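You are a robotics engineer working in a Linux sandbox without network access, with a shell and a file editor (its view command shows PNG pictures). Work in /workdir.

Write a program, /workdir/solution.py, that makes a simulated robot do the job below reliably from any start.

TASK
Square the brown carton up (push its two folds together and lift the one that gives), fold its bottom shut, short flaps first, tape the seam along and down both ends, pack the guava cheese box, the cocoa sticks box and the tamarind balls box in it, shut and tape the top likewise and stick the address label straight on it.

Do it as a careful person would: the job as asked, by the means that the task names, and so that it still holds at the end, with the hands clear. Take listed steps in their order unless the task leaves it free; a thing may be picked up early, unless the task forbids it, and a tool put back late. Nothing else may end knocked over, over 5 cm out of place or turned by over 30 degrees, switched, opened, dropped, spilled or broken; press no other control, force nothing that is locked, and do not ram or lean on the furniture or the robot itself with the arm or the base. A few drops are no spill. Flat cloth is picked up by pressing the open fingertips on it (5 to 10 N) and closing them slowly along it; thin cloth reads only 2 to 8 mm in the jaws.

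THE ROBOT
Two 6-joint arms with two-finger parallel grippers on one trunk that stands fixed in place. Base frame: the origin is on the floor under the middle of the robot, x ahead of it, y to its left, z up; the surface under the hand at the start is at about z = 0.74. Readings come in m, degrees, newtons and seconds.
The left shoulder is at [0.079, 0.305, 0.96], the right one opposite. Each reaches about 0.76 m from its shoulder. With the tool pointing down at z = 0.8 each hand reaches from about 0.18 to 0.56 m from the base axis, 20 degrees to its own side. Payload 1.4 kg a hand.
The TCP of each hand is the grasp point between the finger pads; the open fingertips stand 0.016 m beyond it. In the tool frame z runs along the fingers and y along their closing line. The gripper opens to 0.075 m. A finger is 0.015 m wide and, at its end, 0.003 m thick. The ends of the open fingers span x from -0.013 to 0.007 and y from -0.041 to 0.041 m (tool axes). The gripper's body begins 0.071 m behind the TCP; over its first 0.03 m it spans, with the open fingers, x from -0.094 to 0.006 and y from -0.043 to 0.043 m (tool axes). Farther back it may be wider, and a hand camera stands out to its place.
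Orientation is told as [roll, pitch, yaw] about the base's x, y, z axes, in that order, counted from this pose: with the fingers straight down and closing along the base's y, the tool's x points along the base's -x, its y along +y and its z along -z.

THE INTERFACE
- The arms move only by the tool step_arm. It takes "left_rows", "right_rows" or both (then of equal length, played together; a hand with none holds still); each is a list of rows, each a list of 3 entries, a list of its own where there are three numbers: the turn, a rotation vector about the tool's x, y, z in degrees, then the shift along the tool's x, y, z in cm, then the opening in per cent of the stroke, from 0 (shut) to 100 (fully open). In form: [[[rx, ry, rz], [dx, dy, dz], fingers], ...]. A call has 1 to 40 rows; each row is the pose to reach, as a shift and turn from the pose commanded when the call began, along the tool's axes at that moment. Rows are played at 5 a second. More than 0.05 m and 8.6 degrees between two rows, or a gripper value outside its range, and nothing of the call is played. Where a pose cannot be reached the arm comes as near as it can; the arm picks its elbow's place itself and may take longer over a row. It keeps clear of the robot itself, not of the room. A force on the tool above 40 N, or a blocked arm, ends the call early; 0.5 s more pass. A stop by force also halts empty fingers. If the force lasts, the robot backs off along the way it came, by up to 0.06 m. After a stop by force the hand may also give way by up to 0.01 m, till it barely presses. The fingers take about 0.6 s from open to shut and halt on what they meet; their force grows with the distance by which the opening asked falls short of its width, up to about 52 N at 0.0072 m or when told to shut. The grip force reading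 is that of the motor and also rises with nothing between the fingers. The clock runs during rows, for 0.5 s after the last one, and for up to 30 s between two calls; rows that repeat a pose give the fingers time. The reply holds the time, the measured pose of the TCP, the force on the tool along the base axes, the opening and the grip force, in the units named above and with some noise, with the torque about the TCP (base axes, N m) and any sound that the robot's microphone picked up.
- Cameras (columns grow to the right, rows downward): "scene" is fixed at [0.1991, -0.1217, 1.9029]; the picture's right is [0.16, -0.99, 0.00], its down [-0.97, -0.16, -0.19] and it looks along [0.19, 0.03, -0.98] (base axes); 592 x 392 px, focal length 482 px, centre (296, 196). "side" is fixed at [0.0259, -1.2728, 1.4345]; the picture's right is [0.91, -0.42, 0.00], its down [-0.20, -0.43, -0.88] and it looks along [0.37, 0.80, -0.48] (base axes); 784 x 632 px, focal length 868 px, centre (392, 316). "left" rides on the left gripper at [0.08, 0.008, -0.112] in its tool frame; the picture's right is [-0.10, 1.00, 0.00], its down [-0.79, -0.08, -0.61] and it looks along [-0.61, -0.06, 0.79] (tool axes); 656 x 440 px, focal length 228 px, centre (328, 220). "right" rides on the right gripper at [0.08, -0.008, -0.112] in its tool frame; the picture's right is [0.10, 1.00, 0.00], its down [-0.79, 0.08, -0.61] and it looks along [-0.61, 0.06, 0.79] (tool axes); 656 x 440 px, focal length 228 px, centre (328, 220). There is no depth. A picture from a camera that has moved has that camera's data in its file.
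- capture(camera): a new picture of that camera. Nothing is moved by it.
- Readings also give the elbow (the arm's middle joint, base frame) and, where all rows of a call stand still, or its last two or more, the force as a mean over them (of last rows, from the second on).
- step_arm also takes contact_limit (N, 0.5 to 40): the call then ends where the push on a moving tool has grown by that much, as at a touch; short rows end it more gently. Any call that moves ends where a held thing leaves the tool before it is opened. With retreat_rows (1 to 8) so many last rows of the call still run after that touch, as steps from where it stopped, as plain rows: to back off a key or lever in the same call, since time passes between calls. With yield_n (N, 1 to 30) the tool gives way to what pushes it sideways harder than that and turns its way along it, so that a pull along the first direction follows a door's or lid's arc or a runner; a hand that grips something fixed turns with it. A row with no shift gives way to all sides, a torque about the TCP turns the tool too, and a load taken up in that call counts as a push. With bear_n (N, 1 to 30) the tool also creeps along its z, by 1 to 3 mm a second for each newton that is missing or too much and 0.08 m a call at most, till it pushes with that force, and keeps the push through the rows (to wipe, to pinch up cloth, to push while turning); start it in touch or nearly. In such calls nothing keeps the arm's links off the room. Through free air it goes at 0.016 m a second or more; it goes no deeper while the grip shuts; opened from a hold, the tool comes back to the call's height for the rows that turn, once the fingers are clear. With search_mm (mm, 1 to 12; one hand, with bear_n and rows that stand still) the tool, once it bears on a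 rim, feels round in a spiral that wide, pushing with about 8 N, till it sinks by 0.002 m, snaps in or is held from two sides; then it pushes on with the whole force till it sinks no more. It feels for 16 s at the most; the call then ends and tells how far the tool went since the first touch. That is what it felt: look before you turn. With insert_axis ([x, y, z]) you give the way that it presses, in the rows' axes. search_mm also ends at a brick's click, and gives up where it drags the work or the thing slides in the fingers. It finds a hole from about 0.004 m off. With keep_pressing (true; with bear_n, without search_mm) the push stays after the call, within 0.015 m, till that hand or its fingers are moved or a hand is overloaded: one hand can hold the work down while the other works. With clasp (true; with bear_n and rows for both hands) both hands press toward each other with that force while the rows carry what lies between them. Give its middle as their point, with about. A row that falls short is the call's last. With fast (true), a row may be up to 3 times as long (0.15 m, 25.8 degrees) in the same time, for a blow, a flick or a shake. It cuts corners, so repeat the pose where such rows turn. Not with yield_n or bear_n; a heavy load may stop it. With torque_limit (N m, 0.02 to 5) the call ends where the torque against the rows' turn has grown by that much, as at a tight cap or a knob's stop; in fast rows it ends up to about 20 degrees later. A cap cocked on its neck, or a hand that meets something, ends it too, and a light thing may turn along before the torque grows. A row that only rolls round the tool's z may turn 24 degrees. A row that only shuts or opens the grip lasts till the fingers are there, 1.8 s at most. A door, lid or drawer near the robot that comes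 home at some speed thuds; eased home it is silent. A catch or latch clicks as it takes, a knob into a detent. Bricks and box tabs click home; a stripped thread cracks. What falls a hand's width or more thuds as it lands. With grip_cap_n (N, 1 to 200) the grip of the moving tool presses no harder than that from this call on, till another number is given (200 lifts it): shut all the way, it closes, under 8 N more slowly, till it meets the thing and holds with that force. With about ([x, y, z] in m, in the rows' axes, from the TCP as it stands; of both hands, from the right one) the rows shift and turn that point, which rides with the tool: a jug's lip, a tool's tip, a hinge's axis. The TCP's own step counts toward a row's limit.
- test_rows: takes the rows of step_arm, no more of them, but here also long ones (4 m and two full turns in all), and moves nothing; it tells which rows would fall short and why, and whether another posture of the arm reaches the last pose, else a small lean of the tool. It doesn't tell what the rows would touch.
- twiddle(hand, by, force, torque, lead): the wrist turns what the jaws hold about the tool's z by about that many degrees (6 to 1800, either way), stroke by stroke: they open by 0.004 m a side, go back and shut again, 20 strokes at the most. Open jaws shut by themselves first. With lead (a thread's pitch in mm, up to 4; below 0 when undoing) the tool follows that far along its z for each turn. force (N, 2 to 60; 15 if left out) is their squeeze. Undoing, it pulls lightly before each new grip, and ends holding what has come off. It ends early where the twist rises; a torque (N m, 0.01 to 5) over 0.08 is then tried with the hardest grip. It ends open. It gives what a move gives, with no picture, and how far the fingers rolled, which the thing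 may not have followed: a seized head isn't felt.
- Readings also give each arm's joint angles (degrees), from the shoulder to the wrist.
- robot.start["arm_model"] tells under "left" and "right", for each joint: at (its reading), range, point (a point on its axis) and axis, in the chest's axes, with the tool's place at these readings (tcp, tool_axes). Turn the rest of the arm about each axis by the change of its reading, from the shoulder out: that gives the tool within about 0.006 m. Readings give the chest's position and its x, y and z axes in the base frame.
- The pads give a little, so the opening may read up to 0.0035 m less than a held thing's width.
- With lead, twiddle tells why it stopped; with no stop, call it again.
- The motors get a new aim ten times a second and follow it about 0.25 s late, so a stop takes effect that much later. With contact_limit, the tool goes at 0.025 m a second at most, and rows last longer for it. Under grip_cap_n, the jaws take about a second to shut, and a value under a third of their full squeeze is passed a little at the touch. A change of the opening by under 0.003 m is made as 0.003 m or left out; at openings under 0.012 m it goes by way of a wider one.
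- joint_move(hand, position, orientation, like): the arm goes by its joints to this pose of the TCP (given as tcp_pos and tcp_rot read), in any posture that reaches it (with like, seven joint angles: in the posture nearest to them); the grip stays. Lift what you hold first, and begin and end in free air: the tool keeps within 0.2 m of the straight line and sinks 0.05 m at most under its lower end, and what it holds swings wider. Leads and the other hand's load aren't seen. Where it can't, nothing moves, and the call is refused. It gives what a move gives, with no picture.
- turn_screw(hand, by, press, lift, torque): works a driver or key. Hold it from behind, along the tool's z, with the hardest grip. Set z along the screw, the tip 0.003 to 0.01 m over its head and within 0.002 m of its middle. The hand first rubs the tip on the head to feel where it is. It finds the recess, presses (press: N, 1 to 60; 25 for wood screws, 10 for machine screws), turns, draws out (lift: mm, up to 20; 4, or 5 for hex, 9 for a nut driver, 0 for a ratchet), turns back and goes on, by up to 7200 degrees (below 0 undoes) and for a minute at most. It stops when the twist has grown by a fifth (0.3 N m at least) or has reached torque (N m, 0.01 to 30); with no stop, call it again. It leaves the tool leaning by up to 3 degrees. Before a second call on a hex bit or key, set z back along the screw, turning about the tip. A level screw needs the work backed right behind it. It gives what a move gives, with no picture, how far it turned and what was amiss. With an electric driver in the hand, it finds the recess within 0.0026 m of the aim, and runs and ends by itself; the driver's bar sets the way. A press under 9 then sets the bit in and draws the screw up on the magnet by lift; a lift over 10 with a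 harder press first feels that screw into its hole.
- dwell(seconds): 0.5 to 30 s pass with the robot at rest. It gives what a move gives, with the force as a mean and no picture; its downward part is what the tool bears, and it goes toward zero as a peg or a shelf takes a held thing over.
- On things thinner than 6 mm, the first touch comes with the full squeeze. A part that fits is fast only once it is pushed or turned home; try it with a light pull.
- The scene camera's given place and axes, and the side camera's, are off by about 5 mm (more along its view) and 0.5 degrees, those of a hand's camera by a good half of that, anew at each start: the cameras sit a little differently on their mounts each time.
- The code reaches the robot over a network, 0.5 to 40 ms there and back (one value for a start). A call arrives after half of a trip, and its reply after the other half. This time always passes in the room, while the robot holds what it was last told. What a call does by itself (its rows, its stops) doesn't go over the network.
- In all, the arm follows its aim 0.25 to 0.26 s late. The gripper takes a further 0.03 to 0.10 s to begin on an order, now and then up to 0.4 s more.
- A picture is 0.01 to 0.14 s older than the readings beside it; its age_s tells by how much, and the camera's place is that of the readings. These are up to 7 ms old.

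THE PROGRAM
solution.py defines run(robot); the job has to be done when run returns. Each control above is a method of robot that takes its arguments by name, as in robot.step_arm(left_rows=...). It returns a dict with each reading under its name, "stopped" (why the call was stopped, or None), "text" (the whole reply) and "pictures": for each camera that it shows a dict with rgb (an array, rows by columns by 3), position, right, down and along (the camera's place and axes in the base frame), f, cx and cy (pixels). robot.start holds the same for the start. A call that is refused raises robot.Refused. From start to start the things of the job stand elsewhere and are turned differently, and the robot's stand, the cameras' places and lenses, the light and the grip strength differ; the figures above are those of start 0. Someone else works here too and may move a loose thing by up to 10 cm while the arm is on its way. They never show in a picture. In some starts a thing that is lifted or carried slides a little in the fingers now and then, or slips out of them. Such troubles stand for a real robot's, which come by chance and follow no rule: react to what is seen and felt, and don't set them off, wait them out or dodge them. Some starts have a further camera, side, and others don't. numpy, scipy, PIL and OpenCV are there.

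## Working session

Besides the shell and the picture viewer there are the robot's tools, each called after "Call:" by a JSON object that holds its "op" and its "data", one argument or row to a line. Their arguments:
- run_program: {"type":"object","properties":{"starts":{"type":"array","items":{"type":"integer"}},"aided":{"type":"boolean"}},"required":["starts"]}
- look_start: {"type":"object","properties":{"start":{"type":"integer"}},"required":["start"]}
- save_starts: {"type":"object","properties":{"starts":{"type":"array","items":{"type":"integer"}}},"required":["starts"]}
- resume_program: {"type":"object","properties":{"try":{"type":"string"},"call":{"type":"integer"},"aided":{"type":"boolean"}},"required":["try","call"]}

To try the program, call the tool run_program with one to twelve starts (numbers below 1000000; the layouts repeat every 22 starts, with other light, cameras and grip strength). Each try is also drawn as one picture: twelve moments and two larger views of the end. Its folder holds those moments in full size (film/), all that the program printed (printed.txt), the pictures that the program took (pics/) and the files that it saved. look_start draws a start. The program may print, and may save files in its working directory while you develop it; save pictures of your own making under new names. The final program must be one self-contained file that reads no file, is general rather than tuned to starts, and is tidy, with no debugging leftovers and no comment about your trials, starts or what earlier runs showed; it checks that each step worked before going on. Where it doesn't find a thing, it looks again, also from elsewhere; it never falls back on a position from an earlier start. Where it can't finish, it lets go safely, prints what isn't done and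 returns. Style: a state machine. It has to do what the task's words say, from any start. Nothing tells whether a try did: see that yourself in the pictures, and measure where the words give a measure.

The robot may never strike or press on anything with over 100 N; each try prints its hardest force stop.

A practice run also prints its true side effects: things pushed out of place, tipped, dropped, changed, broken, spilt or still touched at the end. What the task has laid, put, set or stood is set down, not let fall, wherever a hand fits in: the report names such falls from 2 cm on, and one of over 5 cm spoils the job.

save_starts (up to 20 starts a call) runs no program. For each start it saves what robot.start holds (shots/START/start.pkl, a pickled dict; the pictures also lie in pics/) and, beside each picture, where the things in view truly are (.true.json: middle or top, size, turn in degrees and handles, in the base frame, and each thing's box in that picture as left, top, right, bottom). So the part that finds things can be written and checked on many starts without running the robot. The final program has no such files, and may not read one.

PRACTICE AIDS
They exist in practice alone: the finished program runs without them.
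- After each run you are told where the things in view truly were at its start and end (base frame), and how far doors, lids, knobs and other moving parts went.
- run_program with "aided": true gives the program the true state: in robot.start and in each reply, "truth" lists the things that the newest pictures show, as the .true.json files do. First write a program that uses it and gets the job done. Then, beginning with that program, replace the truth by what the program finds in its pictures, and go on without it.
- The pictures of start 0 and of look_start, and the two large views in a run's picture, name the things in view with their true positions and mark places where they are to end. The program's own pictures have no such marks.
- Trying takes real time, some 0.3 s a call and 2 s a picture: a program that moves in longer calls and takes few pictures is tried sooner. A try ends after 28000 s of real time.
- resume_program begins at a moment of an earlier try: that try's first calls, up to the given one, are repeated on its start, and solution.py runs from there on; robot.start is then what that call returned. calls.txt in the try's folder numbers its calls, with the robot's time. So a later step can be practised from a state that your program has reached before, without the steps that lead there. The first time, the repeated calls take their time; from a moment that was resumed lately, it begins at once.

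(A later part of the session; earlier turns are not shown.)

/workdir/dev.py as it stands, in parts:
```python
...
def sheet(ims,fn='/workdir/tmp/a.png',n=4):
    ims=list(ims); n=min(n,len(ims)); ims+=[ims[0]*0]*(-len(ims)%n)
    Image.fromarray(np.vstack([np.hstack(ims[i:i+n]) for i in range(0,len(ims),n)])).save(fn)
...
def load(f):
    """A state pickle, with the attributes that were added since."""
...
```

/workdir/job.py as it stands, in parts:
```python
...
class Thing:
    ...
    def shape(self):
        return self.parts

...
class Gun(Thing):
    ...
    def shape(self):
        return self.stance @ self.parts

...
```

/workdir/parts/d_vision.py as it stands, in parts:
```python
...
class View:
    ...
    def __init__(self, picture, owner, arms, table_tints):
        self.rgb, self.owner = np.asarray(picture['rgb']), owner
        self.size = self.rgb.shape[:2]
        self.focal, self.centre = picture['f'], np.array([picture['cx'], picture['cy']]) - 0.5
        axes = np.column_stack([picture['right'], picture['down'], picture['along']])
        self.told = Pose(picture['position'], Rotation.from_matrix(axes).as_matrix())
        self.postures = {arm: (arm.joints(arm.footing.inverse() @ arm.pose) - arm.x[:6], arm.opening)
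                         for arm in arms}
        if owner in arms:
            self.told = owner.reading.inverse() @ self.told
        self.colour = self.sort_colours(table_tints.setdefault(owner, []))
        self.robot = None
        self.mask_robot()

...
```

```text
truly, at the start (base frame, m): brown carton middle [0.503, -0.135, 0.742], turned -98.0 degrees; guava cheese box middle [0.367, 0.151, 0.756], turned -1.0 degrees; brown carton inside top [0.459, -0.129, 0.813], turned -98.0 degrees; cocoa sticks box middle [0.544, 0.039, 0.758], turned -3.0 degrees; tamarind balls box middle [0.49, 0.128, 0.759], turned -77.0 degrees; address label middle [0.571, 0.175, 0.815], turned -82.0 degrees; brown carton left bottom flap middle [0.426, -0.089, 0.748], turned to 0.0 degrees (shut 90.0, open 0.0); brown carton front bottom flap middle [0.418, -0.123, 0.742], turned to 0.0 degrees (shut 90.0, open 0.0); brown carton back bottom flap middle [0.399, -0.262, 0.751], turned to 0.0 degrees (shut 90.0, open 0.0); brown carton left wall middle [0.508, -0.1, 0.748], turned to 2.0 degrees (shut 90.0, open 0.0); brown carton right bottom flap middle [0.398, -0.297, 0.744], turned to -0.0 degrees (shut 90.0, open 0.0); brown carton back wall middle [0.484, -0.273, 0.751], turned to 178.0 degrees (shut 90.0, open 0.0); brown carton right wall middle [0.479, -0.308, 0.744], turned to 2.0 degrees (shut 90.0, open 0.0); brown carton left top flap middle [0.589, -0.111, 0.748], turned to 0.0 degrees (shut 90.0, open 0.0); brown carton front top flap middle [0.589, -0.146, 0.742], turned to 0.0 degrees (shut 90.0, open 0.0); brown carton back top flap middle [0.57, -0.285, 0.751], turned to 0.0 degrees (shut 90.0, open 0.0)
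truly, at the end (base frame, m): brown carton middle [0.364, -0.103, 0.792], turned 92.0 degrees; guava cheese box middle [0.426, -0.156, 0.763], turned -1.0 degrees; brown carton inside top [0.436, -0.102, 0.748], turned 92.0 degrees; cocoa sticks box middle [0.435, -0.041, 0.765], turned 5.0 degrees; tamarind balls box middle [0.417, -0.1, 0.762], turned 4.0 degrees; address label middle [0.399, -0.101, 0.845], turned -178.0 degrees; red tape gun middle [0.503, -0.456, 0.769], turned 20.0 degrees
truly, parts that move: brown carton left bottom flap turns from 90 (shut) to 0 (open) degrees: 0 at the start, 0 to 96.2 on the way, 89.7 at the end; brown carton front bottom flap turns from 90 (shut) to 0 (open) degrees: 0 at the start, 0 to 90.4 on the way, 90 at the end; brown carton back bottom flap turns from 90 (shut) to 0 (open) degrees: 0 at the start, -3.6 to 90.3 on the way, 90 at the end; brown carton left wall turns from 90 (shut) to 0 (open) degrees: 2 at the start, 2 to 135 on the way, 89.2 at the end; brown carton right bottom flap turns from 90 (shut) to 0 (open) degrees: -0 at the start, -0 to 97.8 on the way, 89.7 at the end; brown carton back wall turns from 90 (shut) to 0 (open) degrees: 178 at the start, 45 to 178 on the way, 90.8 at the end; brown carton right wall turns from 90 (shut) to 0 (open) degrees: 2 at the start, 2 to 135 on the way, 89.2 at the end; brown carton left top flap turns from 90 (shut) to 0 (open) degrees: 0 at the start, 0 to 95.1 on the way, 90 at the end
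While trying to tape the top: the right hand has lost what it held.
Done.

start 143: the program ran to its end; ended at 1237 s after 817 calls; force stops 0; side effects: none; picture: runs/174_start143/film.png
truly, at the start (base frame, m): guava cheese box middle [0.288, 0.057, 0.756], turned 58.0 degrees; brown carton inside top [0.359, -0.213, 0.813], turned -76.0 degrees; cocoa sticks box middle [0.369, -0.049, 0.758], turned 0.0 degrees; tamarind balls box middle [0.476, 0.006, 0.759], turned -87.0 degrees; address label middle [0.559, 0.033, 0.815], turned -96.0 degrees; brown carton left bottom flap middle [0.314, -0.188, 0.748], turned to 0.0 degrees (shut 90.0, open 0.0); brown carton front bottom flap middle [0.319, -0.223, 0.742], turned to 0.0 degrees (shut 90.0, open 0.0); brown carton left wall middle [0.394, -0.168, 0.748], turned to 2.0 degrees (shut 90.0, open 0.0); brown carton back bottom flap middle [0.352, -0.359, 0.751], turned to 0.0 degrees (shut 90.0, open 0.0); brown carton back wall middle [0.436, -0.338, 0.751], turned to 178.0 degrees (shut 90.0, open 0.0); brown carton left top flap middle [0.474, -0.148, 0.748], turned to 0.0 degrees (shut 90.0, open 0.0); brown carton front top flap middle [0.486, -0.182, 0.742], turned to 0.0 degrees (shut 90.0, open 0.0); brown carton right bottom flap middle [0.364, -0.392, 0.744], turned to -0.0 degrees (shut 90.0, open 0.0); brown carton back top flap middle [0.52, -0.317, 0.751], turned to 0.0 degrees (shut 90.0, open 0.0); brown carton right top flap middle [0.524, -0.352, 0.744], turned to -0.0 degrees (shut 90.0, open 0.0); red tape gun middle [0.406, -0.531, 0.769], turned 8.0 degrees
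truly, at the end (base frame, m): brown carton middle [0.349, -0.119, 0.792], turned 92.0 degrees; guava cheese box middle [0.412, -0.174, 0.763], turned 0.0 degrees; brown carton inside top [0.421, -0.116, 0.748], turned 92.0 degrees; cocoa sticks box middle [0.419, -0.056, 0.765], turned 6.0 degrees; tamarind balls box middle [0.4, -0.115, 0.762], turned 2.0 degrees; address label middle [0.384, -0.11, 0.845], turned -177.0 degrees; red tape gun middle [0.406, -0.538, 0.769], turned 10.0 degrees
truly, parts that move: brown carton left bottom flap turns from 90 (shut) to 0 (open) degrees: 0 at the start, 0 to 93.3 on the way, 89.7 at the end; brown carton front bottom flap turns from 90 (shut) to 0 (open) degrees: 0 at the start, 0 to 90.4 on the way, 90 at the end; brown carton left wall turns from 90 (shut) to 0 (open) degrees: 2 at the start, 2 to 135 on the way, 89.5 at the end; brown carton back bottom flap turns from 90 (shut) to 0 (open) degrees: 0 at the start, -4.3 to 90.3 on the way, 90 at the end; brown carton back wall turns from 90 (shut) to 0 (open) degrees: 178 at the start, 45 to 178 on the way, 90.5 at the end; brown carton left top flap turns from 90 (shut) to 0 (open) degrees: 0 at the start, 0 to 93.7 on the way, 90 at the end; brown carton front top flap turns from 90 (shut) to 0 (open) degrees: 0 at the start, -2.5 to 90.3 on the way, 90.3 at the end; brown carton right bottom flap turns from 90 (shut) to 0 (open) degrees: -0 at the start, -0 to 95.6 on the way, 89.7 at the end
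Done.
```

```bash
cd /workdir && cat > _v.py <<'EOF'
from dev import *
import json
run=sys.argv[1]; ims=[]
for s in sys.argv[2:]:
    d=f'runs/{run}_start{s}'; f=sorted(glob.glob(d+'/film/11_*.png'))[0]; im=np.array(Image.open(f).convert('RGB'))
    p=json.load(open(d+'/pics/000_scene.json')); R=np.column_stack([p['right'],p['down'],p['along']])
    l=(np.array((0.42,{'146':-0.32,'139':-0.2}.get(s,-0.11),0.82))-p['position'])@R; k=im.shape[1]/(2*p['cx'])
    c=(l[:2]/l[2]*p['f']+(p['cx'],p['cy']))*k; r=0.19*p['f']/l[2]*k; sc=320/(2*r)
    o=cv2.warpAffine(im,np.c_[np.eye(2)*sc,-(c-r)*sc],(320,320),flags=cv2.INTER_CUBIC); cv2.putText(o,s,(4,18),0,0.6,(255,255,0),2); ims.append(o)
sheet(ims,n=4)
EOF
python3 _v.py 174 133 146 351 329 136 137 138 139 140 141 142 143; ls runs/174_start137/film
```

```text
00_0s.png
01_225s.png
02_430s.png
03_711s.png
04_857s.png
05_897s.png
06_974s.png
07_1040s.png
08_1173s.png
09_1265s.png
10_1294s.png
11_1358s.png
```

View /workdir/tmp/a.png

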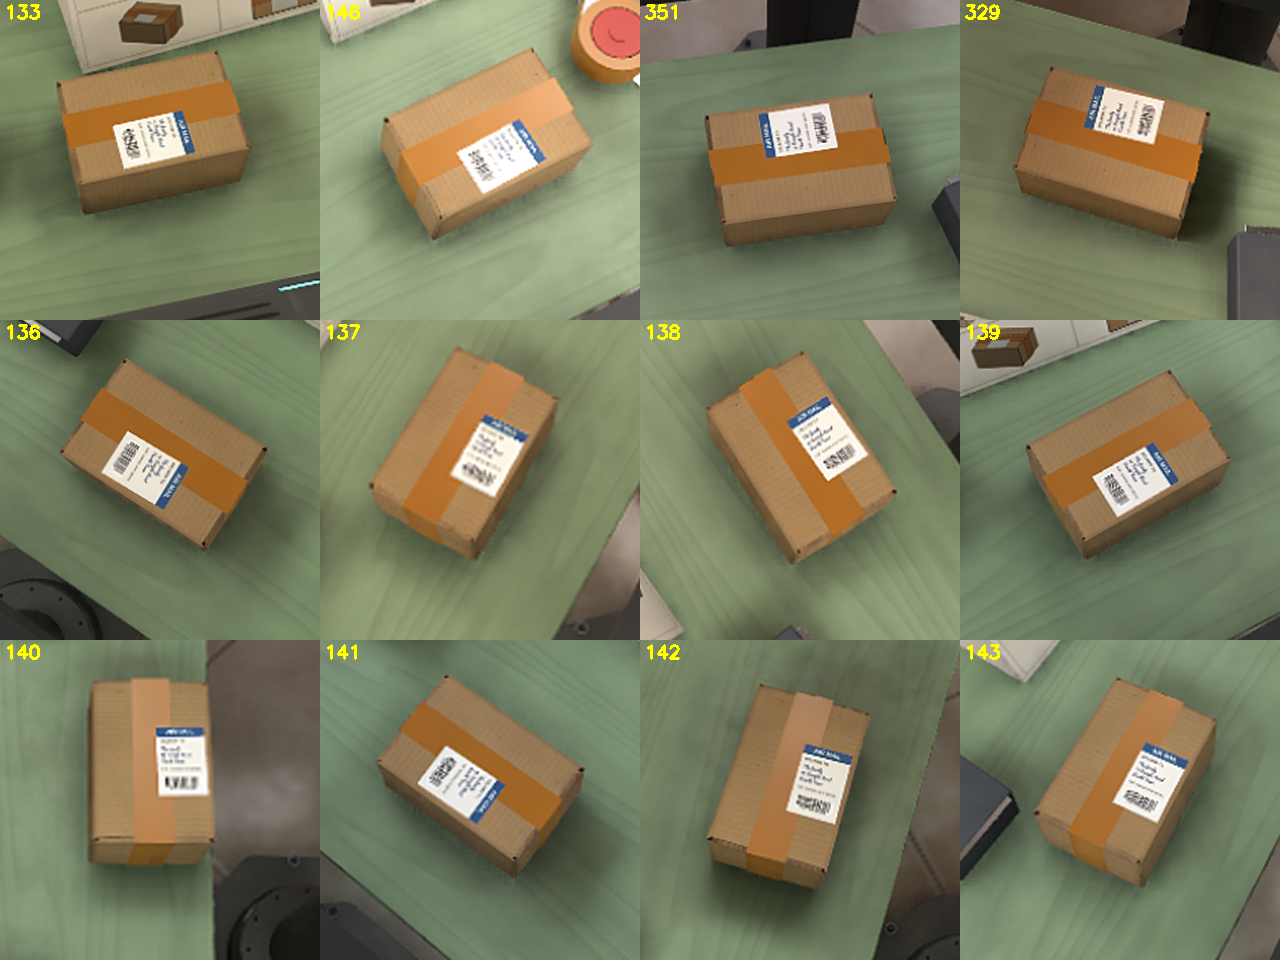

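```bash
cd /workdir && cmp job.py solution.py && wc -l solution.py && sed -n 1,32p solution.py && tail -34 solution.py && grep -n "#" solution.py | grep -v "# ------" | cut -c1-150; grep -n "open(\|truth\|pickle\|time.sleep\|print(" solution.py | cut -c1-140; python3 -m pyflakes solution.py 2>&1 | head -5
```

```text
2705 solution.py
"""Make up a brown carton, pack three boxes in it, tape it shut and label it.

The job is a state machine (class Job). Things are found by fitting their outlines to the
pictures; the same fit calibrates the arms and the cameras. Lengths are in metres, angles in
degrees and forces in newtons.
"""
import collections
import contextlib
import copy
import functools
import heapq
import itertools
import math
import re

import cv2
import numpy as np
from scipy import ndimage
from scipy.spatial.transform import Rotation

TABLE = 0.74
UP = np.array([0.0, 0.0, 1.0])
TIP = np.array([0.0, 0.0, 0.016])
TOOL_DOWN = np.diag([-1.0, 1.0, -1.0])
RANDOM = np.random.default_rng(0)


class Trouble(Exception):
    """A step did not work; it may be tried again."""


class Moved(Trouble):
HANDOVER = np.array([0.33, 0.09, TABLE])
FLAT_SHEET = lattice((-0.178, -0.122, 0), (0.178, 0.122, 0))
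FOLD_FORCES = ((2, 15, 30, 45, 65, 94, 115, 137), (15, 15, 12, 8, 6, 3.5, 0.5, 0), (0, 1, 2, 3, 5, 10, 9, 9))


def fold_grip(corner):
    """The pose that pushes at the free fold, in the frame of the wall on the table."""
    c, s = cos_sin(corner)
    return tip_at((Carton.LENGTH / 2 + Carton.WIDTH * c, 0, Carton.WIDTH * s - 0.0034), aim(180, 45, 90))


STATES = [('survey the table', Job.survey),
          ('lay out the work', Job.lay_out),
          ('make room', Job.make_room),
          ('slide the flat carton into reach', Job.slide_carton),
          ('square the carton up', Job.square),
          ('stand it on its top', Job.stand_up),
          ('fold the bottom shut', Job.fold_flaps),
          ('tape the bottom', Job.tape),
          ('put the tape gun down', Job.put_gun_down),
          ('lay the carton on its end', Job.lay_on_end),
          ('stand it on its bottom', Job.stand_up),
          ('pack the first box', Job.pack),
          ('pack the second box', Job.pack),
          ('pack the third box', Job.pack),
          ('fold the top shut', Job.fold_flaps),
          ('tape the top', Job.tape),
          ('put the tape gun back', Job.put_gun_back),
          ('lay the label on', Job.lay_label),
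          ('press the label down', Job.press_label)]


def run(robot):
    Job(robot).run()
613:# Tints as log(red / green) and log(blue / green), counted from the table's own.
896:        # Till the leaflet has been seen, the arms keep off the table's far side.
694:        colour[(colour == COLOURS.index('table')) & within_print(logs[..., 0])] = COLOURS.index('green')
767:def within_print(brightness):
1330:                print(f'While drawing the {arm.name} hand back: {trouble}.')
1855:                print(f'While trying to {name}: {trouble}.')
1859:        print('Not done: ' + '; '.join(name for name, _ in STATES[state:]) if STATES[state:] else 'Done.')
2460:                print('The tape gun lies as near its place as the hand can bring it.')
python3.13: No module named pyflakes
```

Call:
{"op": "run_program", "data": {
  "starts": [144,147,148,149,150,151,152,154,156,157,167]
}}

```text
start 144: the program ran to its end; ended at 1293 s after 868 calls; force stops 0; side effects: none; picture: runs/175_start144/film.png
truly, at the start (base frame, m): brown carton middle [0.428, -0.217, 0.742], turned 172.0 degrees; guava cheese box middle [0.274, 0.069, 0.756], turned 112.0 degrees; brown carton inside top [0.434, -0.173, 0.813], turned 172.0 degrees; cocoa sticks box middle [0.53, 0.043, 0.758], turned -110.0 degrees; tamarind balls box middle [0.401, 0.091, 0.759], turned -72.0 degrees; address label middle [0.47, 0.216, 0.815], turned -74.0 degrees; brown carton back wall middle [0.289, -0.197, 0.751], turned to 178.0 degrees (shut 90.0, open 0.0); brown carton back bottom flap middle [0.302, -0.112, 0.751], turned to 0.0 degrees (shut 90.0, open 0.0); brown carton back top flap middle [0.277, -0.283, 0.751], turned to 0.0 degrees (shut 90.0, open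 0.0); brown carton right top flap middle [0.243, -0.274, 0.744], turned to -0.0 degrees (shut 90.0, open 0.0); brown carton front bottom flap middle [0.44, -0.132, 0.742], turned to 0.0 degrees (shut 90.0, open 0.0); brown carton left wall middle [0.463, -0.222, 0.748], turned to 2.0 degrees (shut 90.0, open 0.0); brown carton left bottom flap middle [0.474, -0.14, 0.748], turned to 0.0 degrees (shut 90.0, open 0.0); brown carton front top flap middle [0.416, -0.303, 0.742], turned to 0.0 degrees (shut 90.0, open 0.0); brown carton left top flap middle [0.451, -0.304, 0.748], turned to 0.0 degrees (shut 90.0, open 0.0); label feeder middle [0.506, 0.227, 0.777], turned -74.0 degrees
truly, at the end (base frame, m): brown carton middle [0.353, -0.107, 0.792], turned 91.0 degrees; guava cheese box middle [0.412, -0.164, 0.763], turned 178.0 degrees; brown carton inside top [0.425, -0.106, 0.748], turned 91.0 degrees; cocoa sticks box middle [0.418, -0.106, 0.761], turned -180.0 degrees; tamarind balls box middle [0.402, -0.05, 0.766], turned 3.0 degrees; address label middle [0.39, -0.102, 0.845], turned -178.0 degrees; red tape gun middle [0.408, -0.519, 0.769], turned -8.0 degrees
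truly, parts that move: brown carton back wall turns from 90 (shut) to 0 (open) degrees: 178 at the start, 45 to 178 on the way, 90.3 at the end; brown carton back bottom flap turns from 90 (shut) to 0 (open) degrees: 0 at the start, -4.6 to 90.3 on the way, 90 at the end; brown carton back top flap turns from 90 (shut) to 0 (open) degrees: 0 at the start, -2 to 90.3 on the way, 90.2 at the end; brown carton right top flap turns from 90 (shut) to 0 (open) degrees: -0 at the start, -0 to 93.3 on the way, 90 at the end; brown carton front bottom flap turns from 90 (shut) to 0 (open) degrees: 0 at the start, 0 to 90.4 on the way, 90 at the end; brown carton left wall turns from 90 (shut) to 0 (open) degrees: 2 at the start, 2 to 135 on the way, 89.7 at the end; brown carton left bottom flap turns from 90 (shut) to 0 (open) degrees: 0 at the start, 0 to 95 on the way, 89.7 at the end; brown carton front top flap turns from 90 (shut) to 0 (open) degrees: 0 at the start, -4.4 to 90.4 on the way, 90.3 at the end
Done.

start 147: the program ran to its end; ended at 1264 s after 815 calls; force stops 0; side effects: none; picture: runs/175_start147/film.png
truly, at the start (base frame, m): brown carton middle [0.535, -0.21, 0.742], turned -90.0 degrees; guava cheese box middle [0.435, 0.009, 0.756], turned -19.0 degrees; brown carton inside top [0.49, -0.21, 0.813], turned -90.0 degrees; cocoa sticks box middle [0.593, -0.045, 0.758], turned 45.0 degrees; tamarind balls box middle [0.376, 0.107, 0.759], turned -47.0 degrees; address label middle [0.593, 0.09, 0.815], turned -90.0 degrees; brown carton front bottom flap middle [0.449, -0.21, 0.742], turned to 0.0 degrees (shut 90.0, open 0.0); brown carton left bottom flap middle [0.452, -0.175, 0.748], turned to 0.0 degrees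 (shut 90.0, open 0.0); brown carton back bottom flap middle [0.449, -0.35, 0.751], turned to 0.0 degrees (shut 90.0, open 0.0); brown carton right bottom flap middle [0.452, -0.385, 0.744], turned to -0.0 degrees (shut 90.0, open 0.0); brown carton left wall middle [0.535, -0.175, 0.748], turned to 2.0 degrees (shut 90.0, open 0.0); brown carton back wall middle [0.535, -0.35, 0.751], turned to 178.0 degrees (shut 90.0, open 0.0); brown carton right wall middle [0.535, -0.385, 0.744], turned to 2.0 degrees (shut 90.0, open 0.0); label feeder middle [0.631, 0.09, 0.777], turned -90.0 degrees; brown carton left top flap middle [0.617, -0.175, 0.748], turned to 0.0 degrees (shut 90.0, open 0.0); brown carton front top flap middle [0.621, -0.21, 0.742], turned to 0.0 degrees (shut 90.0, open 0.0)
truly, at the end (base frame, m): brown carton middle [0.364, -0.107, 0.792], turned 92.0 degrees; guava cheese box middle [0.423, -0.05, 0.763], turned 5.0 degrees; brown carton inside top [0.436, -0.105, 0.748], turned 92.0 degrees; cocoa sticks box middle [0.432, -0.102, 0.761], turned 4.0 degrees; tamarind balls box middle [0.415, -0.162, 0.766], turned -1.0 degrees; address label middle [0.399, -0.105, 0.845], turned -178.0 degrees; red tape gun middle [0.551, -0.595, 0.769], turned 8.0 degrees
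truly, parts that move: brown carton front bottom flap turns from 90 (shut) to 0 (open) degrees: 0 at the start, 0 to 90.4 on the way, 90 at the end; brown carton left bottom flap turns from 90 (shut) to 0 (open) degrees: 0 at the start, 0 to 96.8 on the way, 89.7 at the end; brown carton back bottom flap turns from 90 (shut) to 0 (open) degrees: 0 at the start, -2.3 to 90.3 on the way, 90 at the end; brown carton right bottom flap turns from 90 (shut) to 0 (open) degrees: -0 at the start, -0 to 99.3 on the way, 89.7 at the end; brown carton left wall turns from 90 (shut) to 0 (open) degrees: 2 at the start, 2 to 135 on the way, 89.7 at the end; brown carton back wall turns from 90 (shut) to 0 (open) degrees: 178 at the start, 45 to 178 on the way, 90.3 at the end; brown carton right wall turns from 90 (shut) to 0 (open) degrees: 2 at the start, 2 to 135 on the way, 89.7 at the end; brown carton left top flap turns from 90 (shut) to 0 (open) degrees: 0 at the start, 0 to 98.1 on the way, 90 at the end
Done.

start 148: the program ran to its end; ended at 1281 s after 847 calls; force stops 0; side effects: none; picture: runs/175_start148/film.png
truly, at the start (base frame, m): guava cheese box middle [0.27, 0.143, 0.756], turned 119.0 degrees; brown carton inside top [0.491, -0.139, 0.813], turned -172.0 degrees; cocoa sticks box middle [0.549, 0.016, 0.758], turned 34.0 degrees; tamarind balls box middle [0.315, -0.01, 0.759], turned -165.0 degrees; address label middle [0.493, 0.14, 0.815], turned -90.0 degrees; brown carton back wall middle [0.359, -0.203, 0.751], turned to 178.0 degrees (shut 90.0, open 0.0); brown carton back top flap middle [0.371, -0.289, 0.751], turned to 0.0 degrees (shut 90.0, open 0.0); brown carton right wall middle [0.324, -0.208, 0.744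], turned to 2.0 degrees (shut 90.0, open 0.0); brown carton right top flap middle [0.336, -0.29, 0.744], turned to -0.0 degrees (shut 90.0, open 0.0); brown carton back bottom flap middle [0.347, -0.118, 0.751], turned to 0.0 degrees (shut 90.0, open 0.0); brown carton right bottom flap middle [0.313, -0.126, 0.744], turned to -0.0 degrees (shut 90.0, open 0.0); brown carton front top flap middle [0.51, -0.269, 0.742], turned to 0.0 degrees (shut 90.0, open 0.0); brown carton left wall middle [0.532, -0.178, 0.748], turned to 2.0 degrees (shut 90.0, open 0.0); brown carton left top flap middle [0.544, -0.26, 0.748], turned to 0.0 degrees (shut 90.0, open 0.0); brown carton front bottom flap middle [0.485, -0.098, 0.742], turned to 0.0 degrees (shut 90.0, open 0.0); brown carton left bottom flap middle [0.521, -0.097, 0.748], turned to 0.0 degrees (shut 90.0, open 0.0)
truly, at the end (base frame, m): brown carton middle [0.35, -0.108, 0.792], turned 92.0 degrees; guava cheese box middle [0.415, -0.162, 0.763], turned -1.0 degrees; brown carton inside top [0.422, -0.106, 0.748], turned 92.0 degrees; cocoa sticks box middle [0.42, -0.101, 0.761], turned 2.0 degrees; tamarind balls box middle [0.401, -0.052, 0.766], turned -177.0 degrees; address label middle [0.386, -0.097, 0.845], turned -177.0 degrees; red tape gun middle [0.453, -0.545, 0.769], turned 9.0 degrees
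truly, parts that move: brown carton back wall turns from 90 (shut) to 0 (open) degrees: 178 at the start, 45 to 178 on the way, 90.3 at the end; brown carton back top flap turns from 90 (shut) to 0 (open) degrees: 0 at the start, -1.9 to 90.3 on the way, 90.2 at the end; brown carton right wall turns from 90 (shut) to 0 (open) degrees: 2 at the start, 2 to 135 on the way, 89.7 at the end; brown carton right top flap turns from 90 (shut) to 0 (open) degrees: -0 at the start, -0 to 95.6 on the way, 90 at the end; brown carton back bottom flap turns from 90 (shut) to 0 (open) degrees: 0 at the start, -1.8 to 90.3 on the way, 90 at the end; brown carton right bottom flap turns from 90 (shut) to 0 (open) degrees: -0 at the start, -0 to 100.1 on the way, 89.7 at the end; brown carton front top flap turns from 90 (shut) to 0 (open) degrees: 0 at the start, -4.8 to 90.4 on the way, 90.3 at the end; brown carton left wall turns from 90 (shut) to 0 (open) degrees: 2 at the start, 2 to 135 on the way, 89.7 at the end
Done.

start 149: the program ran to its end; ended at 1305 s after 814 calls; force stops 0; side effects: none; picture: runs/175_start149/film.png
truly, at the start (base frame, m): brown carton middle [0.389, -0.111, 0.742], turned -64.0 degrees; guava cheese box middle [0.254, 0.234, 0.756], turned -88.0 degrees; brown carton inside top [0.349, -0.131, 0.813], turned -64.0 degrees; cocoa sticks box middle [0.453, 0.109, 0.758], turned -4.0 degrees; tamarind balls box middle [0.217, 0.085, 0.759], turned 129.0 degrees; address label middle [0.396, 0.215, 0.815], turned -75.0 degrees; brown carton left bottom flap middle [0.3, -0.116, 0.748], turned to 0.0 degrees (shut 90.0, open 0.0); brown carton front bottom flap middle [0.311, -0.149, 0.742], turned to 0.0 degrees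 (shut 90.0, open 0.0); brown carton left wall middle [0.374, -0.08, 0.748], turned to 2.0 degrees (shut 90.0, open 0.0); brown carton left top flap middle [0.448, -0.044, 0.748], turned to 0.0 degrees (shut 90.0, open 0.0); brown carton back bottom flap middle [0.372, -0.275, 0.751], turned to 0.0 degrees (shut 90.0, open 0.0); brown carton front top flap middle [0.467, -0.074, 0.742], turned to 0.0 degrees (shut 90.0, open 0.0); brown carton back wall middle [0.45, -0.237, 0.751], turned to 178.0 degrees (shut 90.0, open 0.0); label feeder middle [0.432, 0.225, 0.777], turned -75.0 degrees; brown carton right bottom flap middle [0.391, -0.305, 0.744], turned to -0.0 degrees (shut 90.0, open 0.0); brown carton right wall middle [0.465, -0.269, 0.744], turned to 2.0 degrees (shut 90.0, open 0.0)
truly, at the end (base frame, m): brown carton middle [0.348, -0.101, 0.792], turned 91.0 degrees; guava cheese box middle [0.408, -0.044, 0.763], turned 5.0 degrees; brown carton inside top [0.419, -0.1, 0.748], turned 91.0 degrees; cocoa sticks box middle [0.418, -0.099, 0.761], turned -1.0 degrees; tamarind balls box middle [0.398, -0.157, 0.766], turned 179.0 degrees; address label middle [0.385, -0.095, 0.845], turned -179.0 degrees; red tape gun middle [0.3, -0.492, 0.769], turned 6.0 degrees
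truly, parts that move: brown carton left bottom flap turns from 90 (shut) to 0 (open) degrees: 0 at the start, 0 to 92.9 on the way, 89.7 at the end; brown carton front bottom flap turns from 90 (shut) to 0 (open) degrees: 0 at the start, -2 to 90.4 on the way, 90 at the end; brown carton left wall turns from 90 (shut) to 0 (open) degrees: 2 at the start, 2 to 135 on the way, 88.7 at the end; brown carton left top flap turns from 90 (shut) to 0 (open) degrees: 0 at the start, 0 to 91.2 on the way, 90 at the end; brown carton back bottom flap turns from 90 (shut) to 0 (open) degrees: 0 at the start, -14.6 to 90.3 on the way, 90 at the end; brown carton front top flap turns from 90 (shut) to 0 (open) degrees: 0 at the start, -3.7 to 90.3 on the way, 90.3 at the end; brown carton back wall turns from 90 (shut) to 0 (open) degrees: 178 at the start, 45 to 178 on the way, 91.3 at the end; brown carton right bottom flap turns from 90 (shut) to 0 (open) degrees: -0 at the start, -0 to 97.9 on the way, 89.7 at the end
Done.

start 150: the program ran to its end; ended at 1252 s after 822 calls; force stops 0; side effects: none; picture: runs/175_start150/film.png
truly, at the start (base frame, m): brown carton middle [0.368, -0.247, 0.742], turned -47.0 degrees; guava cheese box middle [0.383, 0.095, 0.756], turned -31.0 degrees; brown carton inside top [0.336, -0.277, 0.813], turned -47.0 degrees; cocoa sticks box middle [0.463, -0.086, 0.758], turned 2.0 degrees; tamarind balls box middle [0.324, -0.023, 0.759], turned 56.0 degrees; address label middle [0.601, -0.003, 0.815], turned -91.0 degrees; brown carton left bottom flap middle [0.284, -0.278, 0.748], turned to 0.0 degrees (shut 90.0, open 0.0); brown carton front bottom flap middle [0.305, -0.306, 0.742], turned to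 0.0 degrees (shut 90.0, open 0.0); brown carton left wall middle [0.344, -0.221, 0.748], turned to 2.0 degrees (shut 90.0, open 0.0); brown carton back bottom flap middle [0.401, -0.408, 0.751], turned to 0.0 degrees (shut 90.0, open 0.0); brown carton back wall middle [0.464, -0.349, 0.751], turned to 178.0 degrees (shut 90.0, open 0.0); brown carton right bottom flap middle [0.428, -0.431, 0.744], turned to -0.0 degrees (shut 90.0, open 0.0); brown carton left top flap middle [0.404, -0.165, 0.748], turned to 0.0 degrees (shut 90.0, open 0.0); brown carton right wall middle [0.488, -0.375, 0.744], turned to 2.0 degrees (shut 90.0, open 0.0); brown carton front top flap middle [0.431, -0.188, 0.742], turned to 0.0 degrees (shut 90.0, open 0.0); brown carton back top flap middle [0.527, -0.29, 0.751], turned to 0.0 degrees (shut 90.0, open 0.0)
truly, at the end (base frame, m): brown carton middle [0.36, -0.116, 0.792], turned 91.0 degrees; guava cheese box middle [0.424, -0.17, 0.763], turned 0.0 degrees; brown carton inside top [0.432, -0.115, 0.748], turned 91.0 degrees; cocoa sticks box middle [0.428, -0.113, 0.761], turned 2.0 degrees; tamarind balls box middle [0.412, -0.058, 0.766], turned -174.0 degrees; address label middle [0.398, -0.113, 0.845], turned -177.0 degrees; red tape gun middle [0.503, -0.603, 0.769], turned 7.0 degrees
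truly, parts that move: brown carton left bottom flap turns from 90 (shut) to 0 (open) degrees: 0 at the start, 0 to 97 on the way, 89.7 at the end; brown carton front bottom flap turns from 90 (shut) to 0 (open) degrees: 0 at the start, 0 to 90.4 on the way, 90 at the end; brown carton left wall turns from 90 (shut) to 0 (open) degrees: 2 at the start, 2 to 135 on the way, 89.5 at the end; brown carton back bottom flap turns from 90 (shut) to 0 (open) degrees: 0 at the start, -1.9 to 90.3 on the way, 90 at the end; brown carton back wall turns from 90 (shut) to 0 (open) degrees: 178 at the start, 45 to 178 on the way, 90.5 at the end; brown carton right bottom flap turns from 90 (shut) to 0 (open) degrees: -0 at the start, -0 to 99 on the way, 89.7 at the end; brown carton left top flap turns from 90 (shut) to 0 (open) degrees: 0 at the start, 0 to 94 on the way, 90 at the end; brown carton right wall turns from 90 (shut) to 0 (open) degrees: 2 at the start, 2 to 135 on the way, 89.5 at the end
Done.

start 151: the program ran to its end; ended at 1585 s after 1036 calls; force stops 0; side effects: none; picture: runs/175_start151/film.png
truly, at the start (base frame, m): guava cheese box middle [0.369, 0.125, 0.756], turned -62.0 degrees; brown carton inside top [0.31, -0.274, 0.813], turned -59.0 degrees; cocoa sticks box middle [0.477, -0.009, 0.758], turned -13.0 degrees; tamarind balls box middle [0.278, -0.027, 0.759], turned -30.0 degrees; address label middle [0.468, 0.127, 0.815], turned -89.0 degrees; brown carton left wall middle [0.33, -0.221, 0.748], turned to 2.0 degrees (shut 90.0, open 0.0); brown carton left bottom flap middle [0.259, -0.263, 0.748], turned to 0.0 degrees (shut 90.0, open 0.0); brown carton front bottom flap middle [0.274, -0.296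, 0.742], turned to 0.0 degrees (shut 90.0, open 0.0); brown carton left top flap middle [0.401, -0.179, 0.748], turned to 0.0 degrees (shut 90.0, open 0.0); brown carton front top flap middle [0.422, -0.207, 0.742], turned to 0.0 degrees (shut 90.0, open 0.0); brown carton back wall middle [0.42, -0.372, 0.751], turned to 178.0 degrees (shut 90.0, open 0.0); brown carton back bottom flap middle [0.345, -0.416, 0.751], turned to 0.0 degrees (shut 90.0, open 0.0); brown carton back top flap middle [0.494, -0.327, 0.751], turned to 0.0 degrees (shut 90.0, open 0.0); brown carton right wall middle [0.438, -0.402, 0.744], turned to 2.0 degrees (shut 90.0, open 0.0); brown carton right bottom flap middle [0.367, -0.444, 0.744], turned to -0.0 degrees (shut 90.0, open 0.0); brown carton right top flap middle [0.508, -0.36, 0.744], turned to -0.0 degrees (shut 90.0, open 0.0)
truly, at the end (base frame, m): brown carton middle [0.35, -0.103, 0.792], turned 91.0 degrees; guava cheese box middle [0.41, -0.157, 0.763], turned 0.0 degrees; brown carton inside top [0.422, -0.102, 0.748], turned 91.0 degrees; cocoa sticks box middle [0.419, -0.099, 0.761], turned 0.0 degrees; tamarind balls box middle [0.404, -0.046, 0.766], turned -176.0 degrees; address label middle [0.388, -0.102, 0.845], turned -178.0 degrees; red tape gun middle [0.477, -0.622, 0.769], turned -26.0 degrees
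truly, parts that move: brown carton left wall turns from 90 (shut) to 0 (open) degrees: 2 at the start, 2 to 135 on the way, 89.9 at the end; brown carton left bottom flap turns from 90 (shut) to 0 (open) degrees: 0 at the start, 0 to 94.3 on the way, 89.7 at the end; brown carton front bottom flap turns from 90 (shut) to 0 (open) degrees: 0 at the start, 0 to 90.4 on the way, 90 at the end; brown carton left top flap turns from 90 (shut) to 0 (open) degrees: 0 at the start, 0 to 96.2 on the way, 90 at the end; brown carton front top flap turns from 90 (shut) to 0 (open) degrees: 0 at the start, -4.1 to 90.4 on the way, 90.3 at the end; brown carton back wall turns from 90 (shut) to 0 (open) degrees: 178 at the start, 45 to 178 on the way, 90.1 at the end; brown carton back bottom flap turns from 90 (shut) to 0 (open) degrees: 0 at the start, -2.7 to 90.3 on the way, 90 at the end; brown carton back top flap turns from 90 (shut) to 0 (open) degrees: 0 at the start, -3.9 to 90.3 on the way, 90.2 at the end
While trying to make room: the left hand has lost what it held.
While trying to make room: the left hand has lost what it held.
While trying to tape the bottom: the tape did not take.
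While drawing the right hand back: right hand out of reach, approached as far as the arm can: row 1 (row 1: the arm would meet the other arm; short by 0.01 m and 1.0 degrees).
While trying to pack the first box: the right hand has lost what it held.
While trying to pack the second box: the right hand has lost what it held.
Done.

start 152: the program ran to its end; ended at 1259 s after 790 calls; force stops 0; side effects: none; picture: runs/175_start152/film.png
truly, at the start (base frame, m): guava cheese box middle [0.452, 0.111, 0.756], turned 10.0 degrees; brown carton inside top [0.548, -0.129, 0.813], turned -173.0 degrees; cocoa sticks box middle [0.361, 0.034, 0.758], turned -91.0 degrees; tamarind balls box middle [0.449, 0.194, 0.759], turned 166.0 degrees; address label middle [0.543, 0.14, 0.815], turned -90.0 degrees; brown carton right wall middle [0.379, -0.194, 0.744], turned to 2.0 degrees (shut 90.0, open 0.0); brown carton back wall middle [0.414, -0.19, 0.751], turned to 178.0 degrees (shut 90.0, open 0.0); brown carton right bottom flap middle [0.369, -0.113, 0.744], turned to -0.0 degrees (shut 90.0, open 0.0); brown carton back bottom flap middle [0.404, -0.104, 0.751], turned to 0.0 degrees (shut 90.0, open 0.0); brown carton right top flap middle [0.39, -0.276, 0.744], turned to -0.0 degrees (shut 90.0, open 0.0); brown carton back top flap middle [0.425, -0.276, 0.751], turned to 0.0 degrees (shut 90.0, open 0.0); brown carton front bottom flap middle [0.543, -0.087, 0.742], turned to 0.0 degrees (shut 90.0, open 0.0); brown carton front top flap middle [0.564, -0.259, 0.742], turned to 0.0 degrees (shut 90.0, open 0.0); brown carton left wall middle [0.588, -0.169, 0.748], turned to 2.0 degrees (shut 90.0, open 0.0); brown carton left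 bottom flap middle [0.578, -0.087, 0.748], turned to 0.0 degrees (shut 90.0, open 0.0); brown carton left top flap middle [0.598, -0.25, 0.748], turned to 0.0 degrees (shut 90.0, open 0.0)
truly, at the end (base frame, m): brown carton middle [0.353, -0.11, 0.792], turned 91.0 degrees; guava cheese box middle [0.414, -0.054, 0.763], turned 3.0 degrees; brown carton inside top [0.425, -0.109, 0.748], turned 91.0 degrees; cocoa sticks box middle [0.423, -0.17, 0.765], turned -1.0 degrees; tamarind balls box middle [0.399, -0.106, 0.762], turned -179.0 degrees; address label middle [0.389, -0.108, 0.845], turned -178.0 degrees; red tape gun middle [0.503, -0.544, 0.769], turned 10.0 degrees
truly, parts that move: brown carton right wall turns from 90 (shut) to 0 (open) degrees: 2 at the start, 2 to 135 on the way, 89.8 at the end; brown carton back wall turns from 90 (shut) to 0 (open) degrees: 178 at the start, 45 to 178 on the way, 90.2 at the end; brown carton right bottom flap turns from 90 (shut) to 0 (open) degrees: -0 at the start, -0 to 99.8 on the way, 89.7 at the end; brown carton back bottom flap turns from 90 (shut) to 0 (open) degrees: 0 at the start, -1.4 to 90.3 on the way, 90 at the end; brown carton right top flap turns from 90 (shut) to 0 (open) degrees: -0 at the start, -0 to 92.3 on the way, 90 at the end; brown carton back top flap turns from 90 (shut) to 0 (open) degrees: 0 at the start, -2.3 to 90.3 on the way, 90.2 at the end; brown carton front bottom flap turns from 90 (shut) to 0 (open) degrees: 0 at the start, 0 to 90.4 on the way, 90 at the end; brown carton front top flap turns from 90 (shut) to 0 (open) degrees: 0 at the start, -3.3 to 90.3 on the way, 90.3 at the end
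Done.

start 154: the program ran to its end; ended at 1226 s after 816 calls; force stops 0; side effects: none; picture: runs/175_start154/film.png
truly, at the start (base frame, m): brown carton middle [0.417, -0.239, 0.742], turned -63.0 degrees; guava cheese box middle [0.467, -0.026, 0.756], turned -93.0 degrees; brown carton inside top [0.377, -0.259, 0.813], turned -63.0 degrees; cocoa sticks box middle [0.634, -0.163, 0.758], turned -8.0 degrees; tamarind balls box middle [0.324, -0.055, 0.759], turned 12.0 degrees; address label middle [0.603, 0.012, 0.815], turned -104.0 degrees; brown carton front bottom flap middle [0.34, -0.279, 0.742], turned to 0.0 degrees (shut 90.0, open 0.0); brown carton left bottom flap middle [0.327, -0.246, 0.748], turned to 0.0 degrees (shut 90.0, open 0.0); brown carton back bottom flap middle [0.404, -0.403, 0.751], turned to 0.0 degrees (shut 90.0, open 0.0); brown carton left wall middle [0.401, -0.208, 0.748], turned to 2.0 degrees (shut 90.0, open 0.0); brown carton right bottom flap middle [0.424, -0.432, 0.744], turned to -0.0 degrees (shut 90.0, open 0.0); brown carton back wall middle [0.481, -0.363, 0.751], turned to 178.0 degrees (shut 90.0, open 0.0); brown carton right wall middle [0.497, -0.394, 0.744], turned to 2.0 degrees (shut 90.0, open 0.0); brown carton left top flap middle [0.474, -0.17, 0.748], turned to 0.0 degrees (shut 90.0, open 0.0); brown carton front top flap middle [0.493, -0.199, 0.742], turned to 0.0 degrees (shut 90.0, open 0.0); brown carton back top flap middle [0.558, -0.323, 0.751], turned to 0.0 degrees (shut 90.0, open 0.0)
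truly, at the end (base frame, m): brown carton middle [0.356, -0.11, 0.792], turned 91.0 degrees; guava cheese box middle [0.416, -0.052, 0.763], turned 5.0 degrees; brown carton inside top [0.428, -0.109, 0.748], turned 91.0 degrees; cocoa sticks box middle [0.426, -0.106, 0.761], turned 0.0 degrees; tamarind balls box middle [0.407, -0.165, 0.766], turned -2.0 degrees; address label middle [0.391, -0.105, 0.845], turned -177.0 degrees; red tape gun middle [0.485, -0.578, 0.769], turned 31.0 degrees
truly, parts that move: brown carton front bottom flap turns from 90 (shut) to 0 (open) degrees: 0 at the start, 0 to 90.4 on the way, 90 at the end; brown carton left bottom flap turns from 90 (shut) to 0 (open) degrees: 0 at the start, 0 to 94.4 on the way, 89.7 at the end; brown carton back bottom flap turns from 90 (shut) to 0 (open) degrees: 0 at the start, -3.2 to 90.3 on the way, 90 at the end; brown carton left wall turns from 90 (shut) to 0 (open) degrees: 2 at the start, 2 to 135 on the way, 89.4 at the end; brown carton right bottom flap turns from 90 (shut) to 0 (open) degrees: -0 at the start, -0 to 95 on the way, 89.7 at the end; brown carton back wall turns from 90 (shut) to 0 (open) degrees: 178 at the start, 45 to 178 on the way, 90.6 at the end; brown carton right wall turns from 90 (shut) to 0 (open) degrees: 2 at the start, 2 to 135 on the way, 89.4 at the end; brown carton left top flap turns from 90 (shut) to 0 (open) degrees: 0 at the start, 0 to 94.6 on the way, 90 at the end
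Done.

start 156: the program ran to its end; ended at 1348 s after 851 calls; force stops 0; side effects: none; picture: runs/175_start156/film.png
truly, at the start (base frame, m): brown carton middle [0.399, -0.11, 0.742], turned -3.0 degrees; guava cheese box middle [0.344, 0.06, 0.756], turned 5.0 degrees; brown carton inside top [0.397, -0.154, 0.813], turned -3.0 degrees; cocoa sticks box middle [0.426, 0.144, 0.758], turned -18.0 degrees; tamarind balls box middle [0.479, 0.315, 0.759], turned 31.0 degrees; address label middle [0.589, 0.226, 0.815], turned -120.0 degrees; brown carton left bottom flap middle [0.359, -0.19, 0.748], turned to 0.0 degrees (shut 90.0, open 0.0); brown carton left wall middle [0.364, -0.107, 0.748], turned to 2.0 degrees (shut 90.0, open 0.0); brown carton front bottom flap middle [0.394, -0.196, 0.742], turned to 0.0 degrees (shut 90.0, open 0.0); brown carton left top flap middle [0.369, -0.025, 0.748], turned to 0.0 degrees (shut 90.0, open 0.0); brown carton front top flap middle [0.405, -0.023, 0.742], turned to 0.0 degrees (shut 90.0, open 0.0); brown carton back bottom flap middle [0.534, -0.204, 0.751], turned to 0.0 degrees (shut 90.0, open 0.0); brown carton back wall middle [0.539, -0.118, 0.751], turned to 178.0 degrees (shut 90.0, open 0.0); brown carton right bottom flap middle [0.569, -0.202, 0.744], turned to -0.0 degrees (shut 90.0, open 0.0); brown carton back top flap middle [0.544, -0.032, 0.751], turned to 0.0 degrees (shut 90.0, open 0.0); brown carton right top flap middle [0.579, -0.038, 0.744], turned to -0.0 degrees (shut 90.0, open 0.0)
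truly, at the end (base frame, m): brown carton middle [0.349, -0.102, 0.792], turned 91.0 degrees; guava cheese box middle [0.409, -0.158, 0.763], turned 178.0 degrees; brown carton inside top [0.42, -0.101, 0.748], turned 91.0 degrees; cocoa sticks box middle [0.419, -0.043, 0.765], turned 2.0 degrees; tamarind balls box middle [0.397, -0.099, 0.762], turned 2.0 degrees; address label middle [0.386, -0.094, 0.845], turned -178.0 degrees; red tape gun middle [0.551, -0.471, 0.769], turned 8.0 degrees
truly, parts that move: brown carton left bottom flap turns from 90 (shut) to 0 (open) degrees: 0 at the start, 0 to 94.5 on the way, 89.7 at the end; brown carton left wall turns from 90 (shut) to 0 (open) degrees: 2 at the start, 2 to 135 on the way, 89.4 at the end; brown carton front bottom flap turns from 90 (shut) to 0 (open) degrees: 0 at the start, -2 to 90.4 on the way, 90 at the end; brown carton left top flap turns from 90 (shut) to 0 (open) degrees: 0 at the start, 0 to 97 on the way, 90 at the end; brown carton front top flap turns from 90 (shut) to 0 (open) degrees: 0 at the start, -2.5 to 90.4 on the way, 90.3 at the end; brown carton back bottom flap turns from 90 (shut) to 0 (open) degrees: 0 at the start, -2.7 to 90.3 on the way, 90 at the end; brown carton back wall turns from 90 (shut) to 0 (open) degrees: 178 at the start, 45 to 178 on the way, 90.6 at the end; brown carton right bottom flap turns from 90 (shut) to 0 (open) degrees: -0 at the start, -0 to 100.6 on the way, 89.7 at the end
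Done.

start 157: the program ran to its end; ended at 1254 s after 824 calls; force stops 0; side effects: none; picture: runs/175_start157/film.png
truly, at the start (base frame, m): brown carton middle [0.505, -0.149, 0.742], turned -78.0 degrees; guava cheese box middle [0.475, 0.258, 0.756], turned -82.0 degrees; brown carton inside top [0.461, -0.158, 0.813], turned -78.0 degrees; cocoa sticks box middle [0.666, 0.059, 0.758], turned -1.0 degrees; tamarind balls box middle [0.498, 0.073, 0.759], turned -19.0 degrees; address label middle [0.684, 0.173, 0.815], turned -79.0 degrees; brown carton left bottom flap middle [0.417, -0.132, 0.748], turned to 0.0 degrees (shut 90.0, open 0.0); brown carton front bottom flap middle [0.421, -0.167, 0.742], turned to 0.0 degrees (shut 90.0, open 0.0); brown carton left wall middle [0.498, -0.114, 0.748], turned to 2.0 degrees (shut 90.0, open 0.0); brown carton back bottom flap middle [0.451, -0.304, 0.751], turned to 0.0 degrees (shut 90.0, open 0.0); brown carton left top flap middle [0.578, -0.097, 0.748], turned to 0.0 degrees (shut 90.0, open 0.0); brown carton right bottom flap middle [0.462, -0.337, 0.744], turned to -0.0 degrees (shut 90.0, open 0.0); brown carton back wall middle [0.535, -0.285, 0.751], turned to 178.0 degrees (shut 90.0, open 0.0); brown carton front top flap middle [0.589, -0.13, 0.742], turned to 0.0 degrees (shut 90.0, open 0.0); brown carton right wall middle [0.543, -0.32, 0.744], turned to 2.0 degrees (shut 90.0, open 0.0); brown carton back top flap middle [0.619, -0.267, 0.751], turned to 0.0 degrees (shut 90.0, open 0.0)
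truly, at the end (base frame, m): brown carton middle [0.357, -0.112, 0.792], turned 91.0 degrees; guava cheese box middle [0.417, -0.106, 0.759], turned 0.0 degrees; brown carton inside top [0.429, -0.111, 0.748], turned 91.0 degrees; cocoa sticks box middle [0.43, -0.052, 0.765], turned 3.0 degrees; tamarind balls box middle [0.407, -0.165, 0.766], turned 0.0 degrees; address label middle [0.395, -0.109, 0.845], turned -178.0 degrees; red tape gun middle [0.51, -0.487, 0.769], turned 3.0 degrees
truly, parts that move: brown carton left bottom flap turns from 90 (shut) to 0 (open) degrees: 0 at the start, 0 to 93.8 on the way, 89.7 at the end; brown carton front bottom flap turns from 90 (shut) to 0 (open) degrees: 0 at the start, -1.7 to 90.4 on the way, 90 at the end; brown carton left wall turns from 90 (shut) to 0 (open) degrees: 2 at the start, 2 to 135 on the way, 89.2 at the end; brown carton back bottom flap turns from 90 (shut) to 0 (open) degrees: 0 at the start, -2.7 to 90.3 on the way, 90 at the end; brown carton left top flap turns from 90 (shut) to 0 (open) degrees: 0 at the start, 0 to 96 on the way, 90 at the end; brown carton right bottom flap turns from 90 (shut) to 0 (open) degrees: -0 at the start, -0 to 98.7 on the way, 89.7 at the end; brown carton back wall turns from 90 (shut) to 0 (open) degrees: 178 at the start, 45 to 178 on the way, 90.8 at the end; brown carton front top flap turns from 90 (shut) to 0 (open) degrees: 0 at the start, -3.9 to 90.3 on the way, 90.3 at the end
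Done.

start 167: the program ran to its end; ended at 1329 s after 834 calls; force stops 0; side effects: none; picture: runs/175_start167/film.png
truly, at the start (base frame, m): brown carton middle [0.295, -0.157, 0.742], turned -86.0 degrees; guava cheese box middle [0.229, 0.1, 0.756], turned -96.0 degrees; brown carton inside top [0.25, -0.16, 0.813], turned -86.0 degrees; cocoa sticks box middle [0.52, 0.011, 0.758], turned 7.0 degrees; tamarind balls box middle [0.325, 0.048, 0.759], turned -153.0 degrees; address label middle [0.329, 0.195, 0.815], turned -65.0 degrees; brown carton left wall middle [0.292, -0.121, 0.748], turned to 2.0 degrees (shut 90.0, open 0.0); label feeder middle [0.363, 0.211, 0.777], turned -65.0 degrees; brown carton left bottom flap middle [0.21, -0.127, 0.748], turned to 0.0 degrees (shut 90.0, open 0.0); brown carton left top flap middle [0.375, -0.116, 0.748], turned to 0.0 degrees (shut 90.0, open 0.0); brown carton front bottom flap middle [0.209, -0.163, 0.742], turned to 0.0 degrees (shut 90.0, open 0.0); brown carton front top flap middle [0.381, -0.151, 0.742], turned to 0.0 degrees (shut 90.0, open 0.0); brown carton back wall middle [0.305, -0.296, 0.751], turned to 178.0 degrees (shut 90.0, open 0.0); brown carton back bottom flap middle [0.218, -0.302, 0.751], turned to 0.0 degrees (shut 90.0, open 0.0); brown carton back top flap middle [0.391, -0.29, 0.751], turned to 0.0 degrees (shut 90.0, open 0.0); brown carton right wall middle [0.307, -0.331, 0.744], turned to 2.0 degrees (shut 90.0, open 0.0)
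truly, at the end (base frame, m): brown carton middle [0.345, -0.107, 0.792], turned 93.0 degrees; guava cheese box middle [0.407, -0.16, 0.763], turned -180.0 degrees; brown carton inside top [0.417, -0.104, 0.748], turned 93.0 degrees; cocoa sticks box middle [0.415, -0.1, 0.761], turned -177.0 degrees; tamarind balls box middle [0.398, -0.049, 0.766], turned 5.0 degrees; address label middle [0.381, -0.102, 0.845], turned -176.0 degrees; red tape gun middle [0.322, -0.608, 0.769], turned 107.0 degrees
truly, parts that move: brown carton left wall turns from 90 (shut) to 0 (open) degrees: 2 at the start, 2 to 135 on the way, 89.6 at the end; brown carton left bottom flap turns from 90 (shut) to 0 (open) degrees: 0 at the start, 0 to 95.6 on the way, 89.7 at the end; brown carton left top flap turns from 90 (shut) to 0 (open) degrees: 0 at the start, 0 to 91.5 on the way, 90 at the end; brown carton front bottom flap turns from 90 (shut) to 0 (open) degrees: 0 at the start, 0 to 90.4 on the way, 90 at the end; brown carton front top flap turns from 90 (shut) to 0 (open) degrees: 0 at the start, -3.4 to 90.3 on the way, 90.3 at the end; brown carton back wall turns from 90 (shut) to 0 (open) degrees: 178 at the start, 45 to 178 on the way, 90.4 at the end; brown carton back bottom flap turns from 90 (shut) to 0 (open) degrees: 0 at the start, -2.1 to 90.3 on the way, 90 at the end; brown carton back top flap turns from 90 (shut) to 0 (open) degrees: 0 at the start, -1.8 to 90.3 on the way, 90.3 at the end
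The tape gun lies as near its place as the hand can bring it.
Done.
```

```bash
cd /workdir && python3 _v.py 175 144 147 148 149 150 151 152 154 156 157 167 && cp tmp/a.png tmp/c.png
```

```text
(no output)
```

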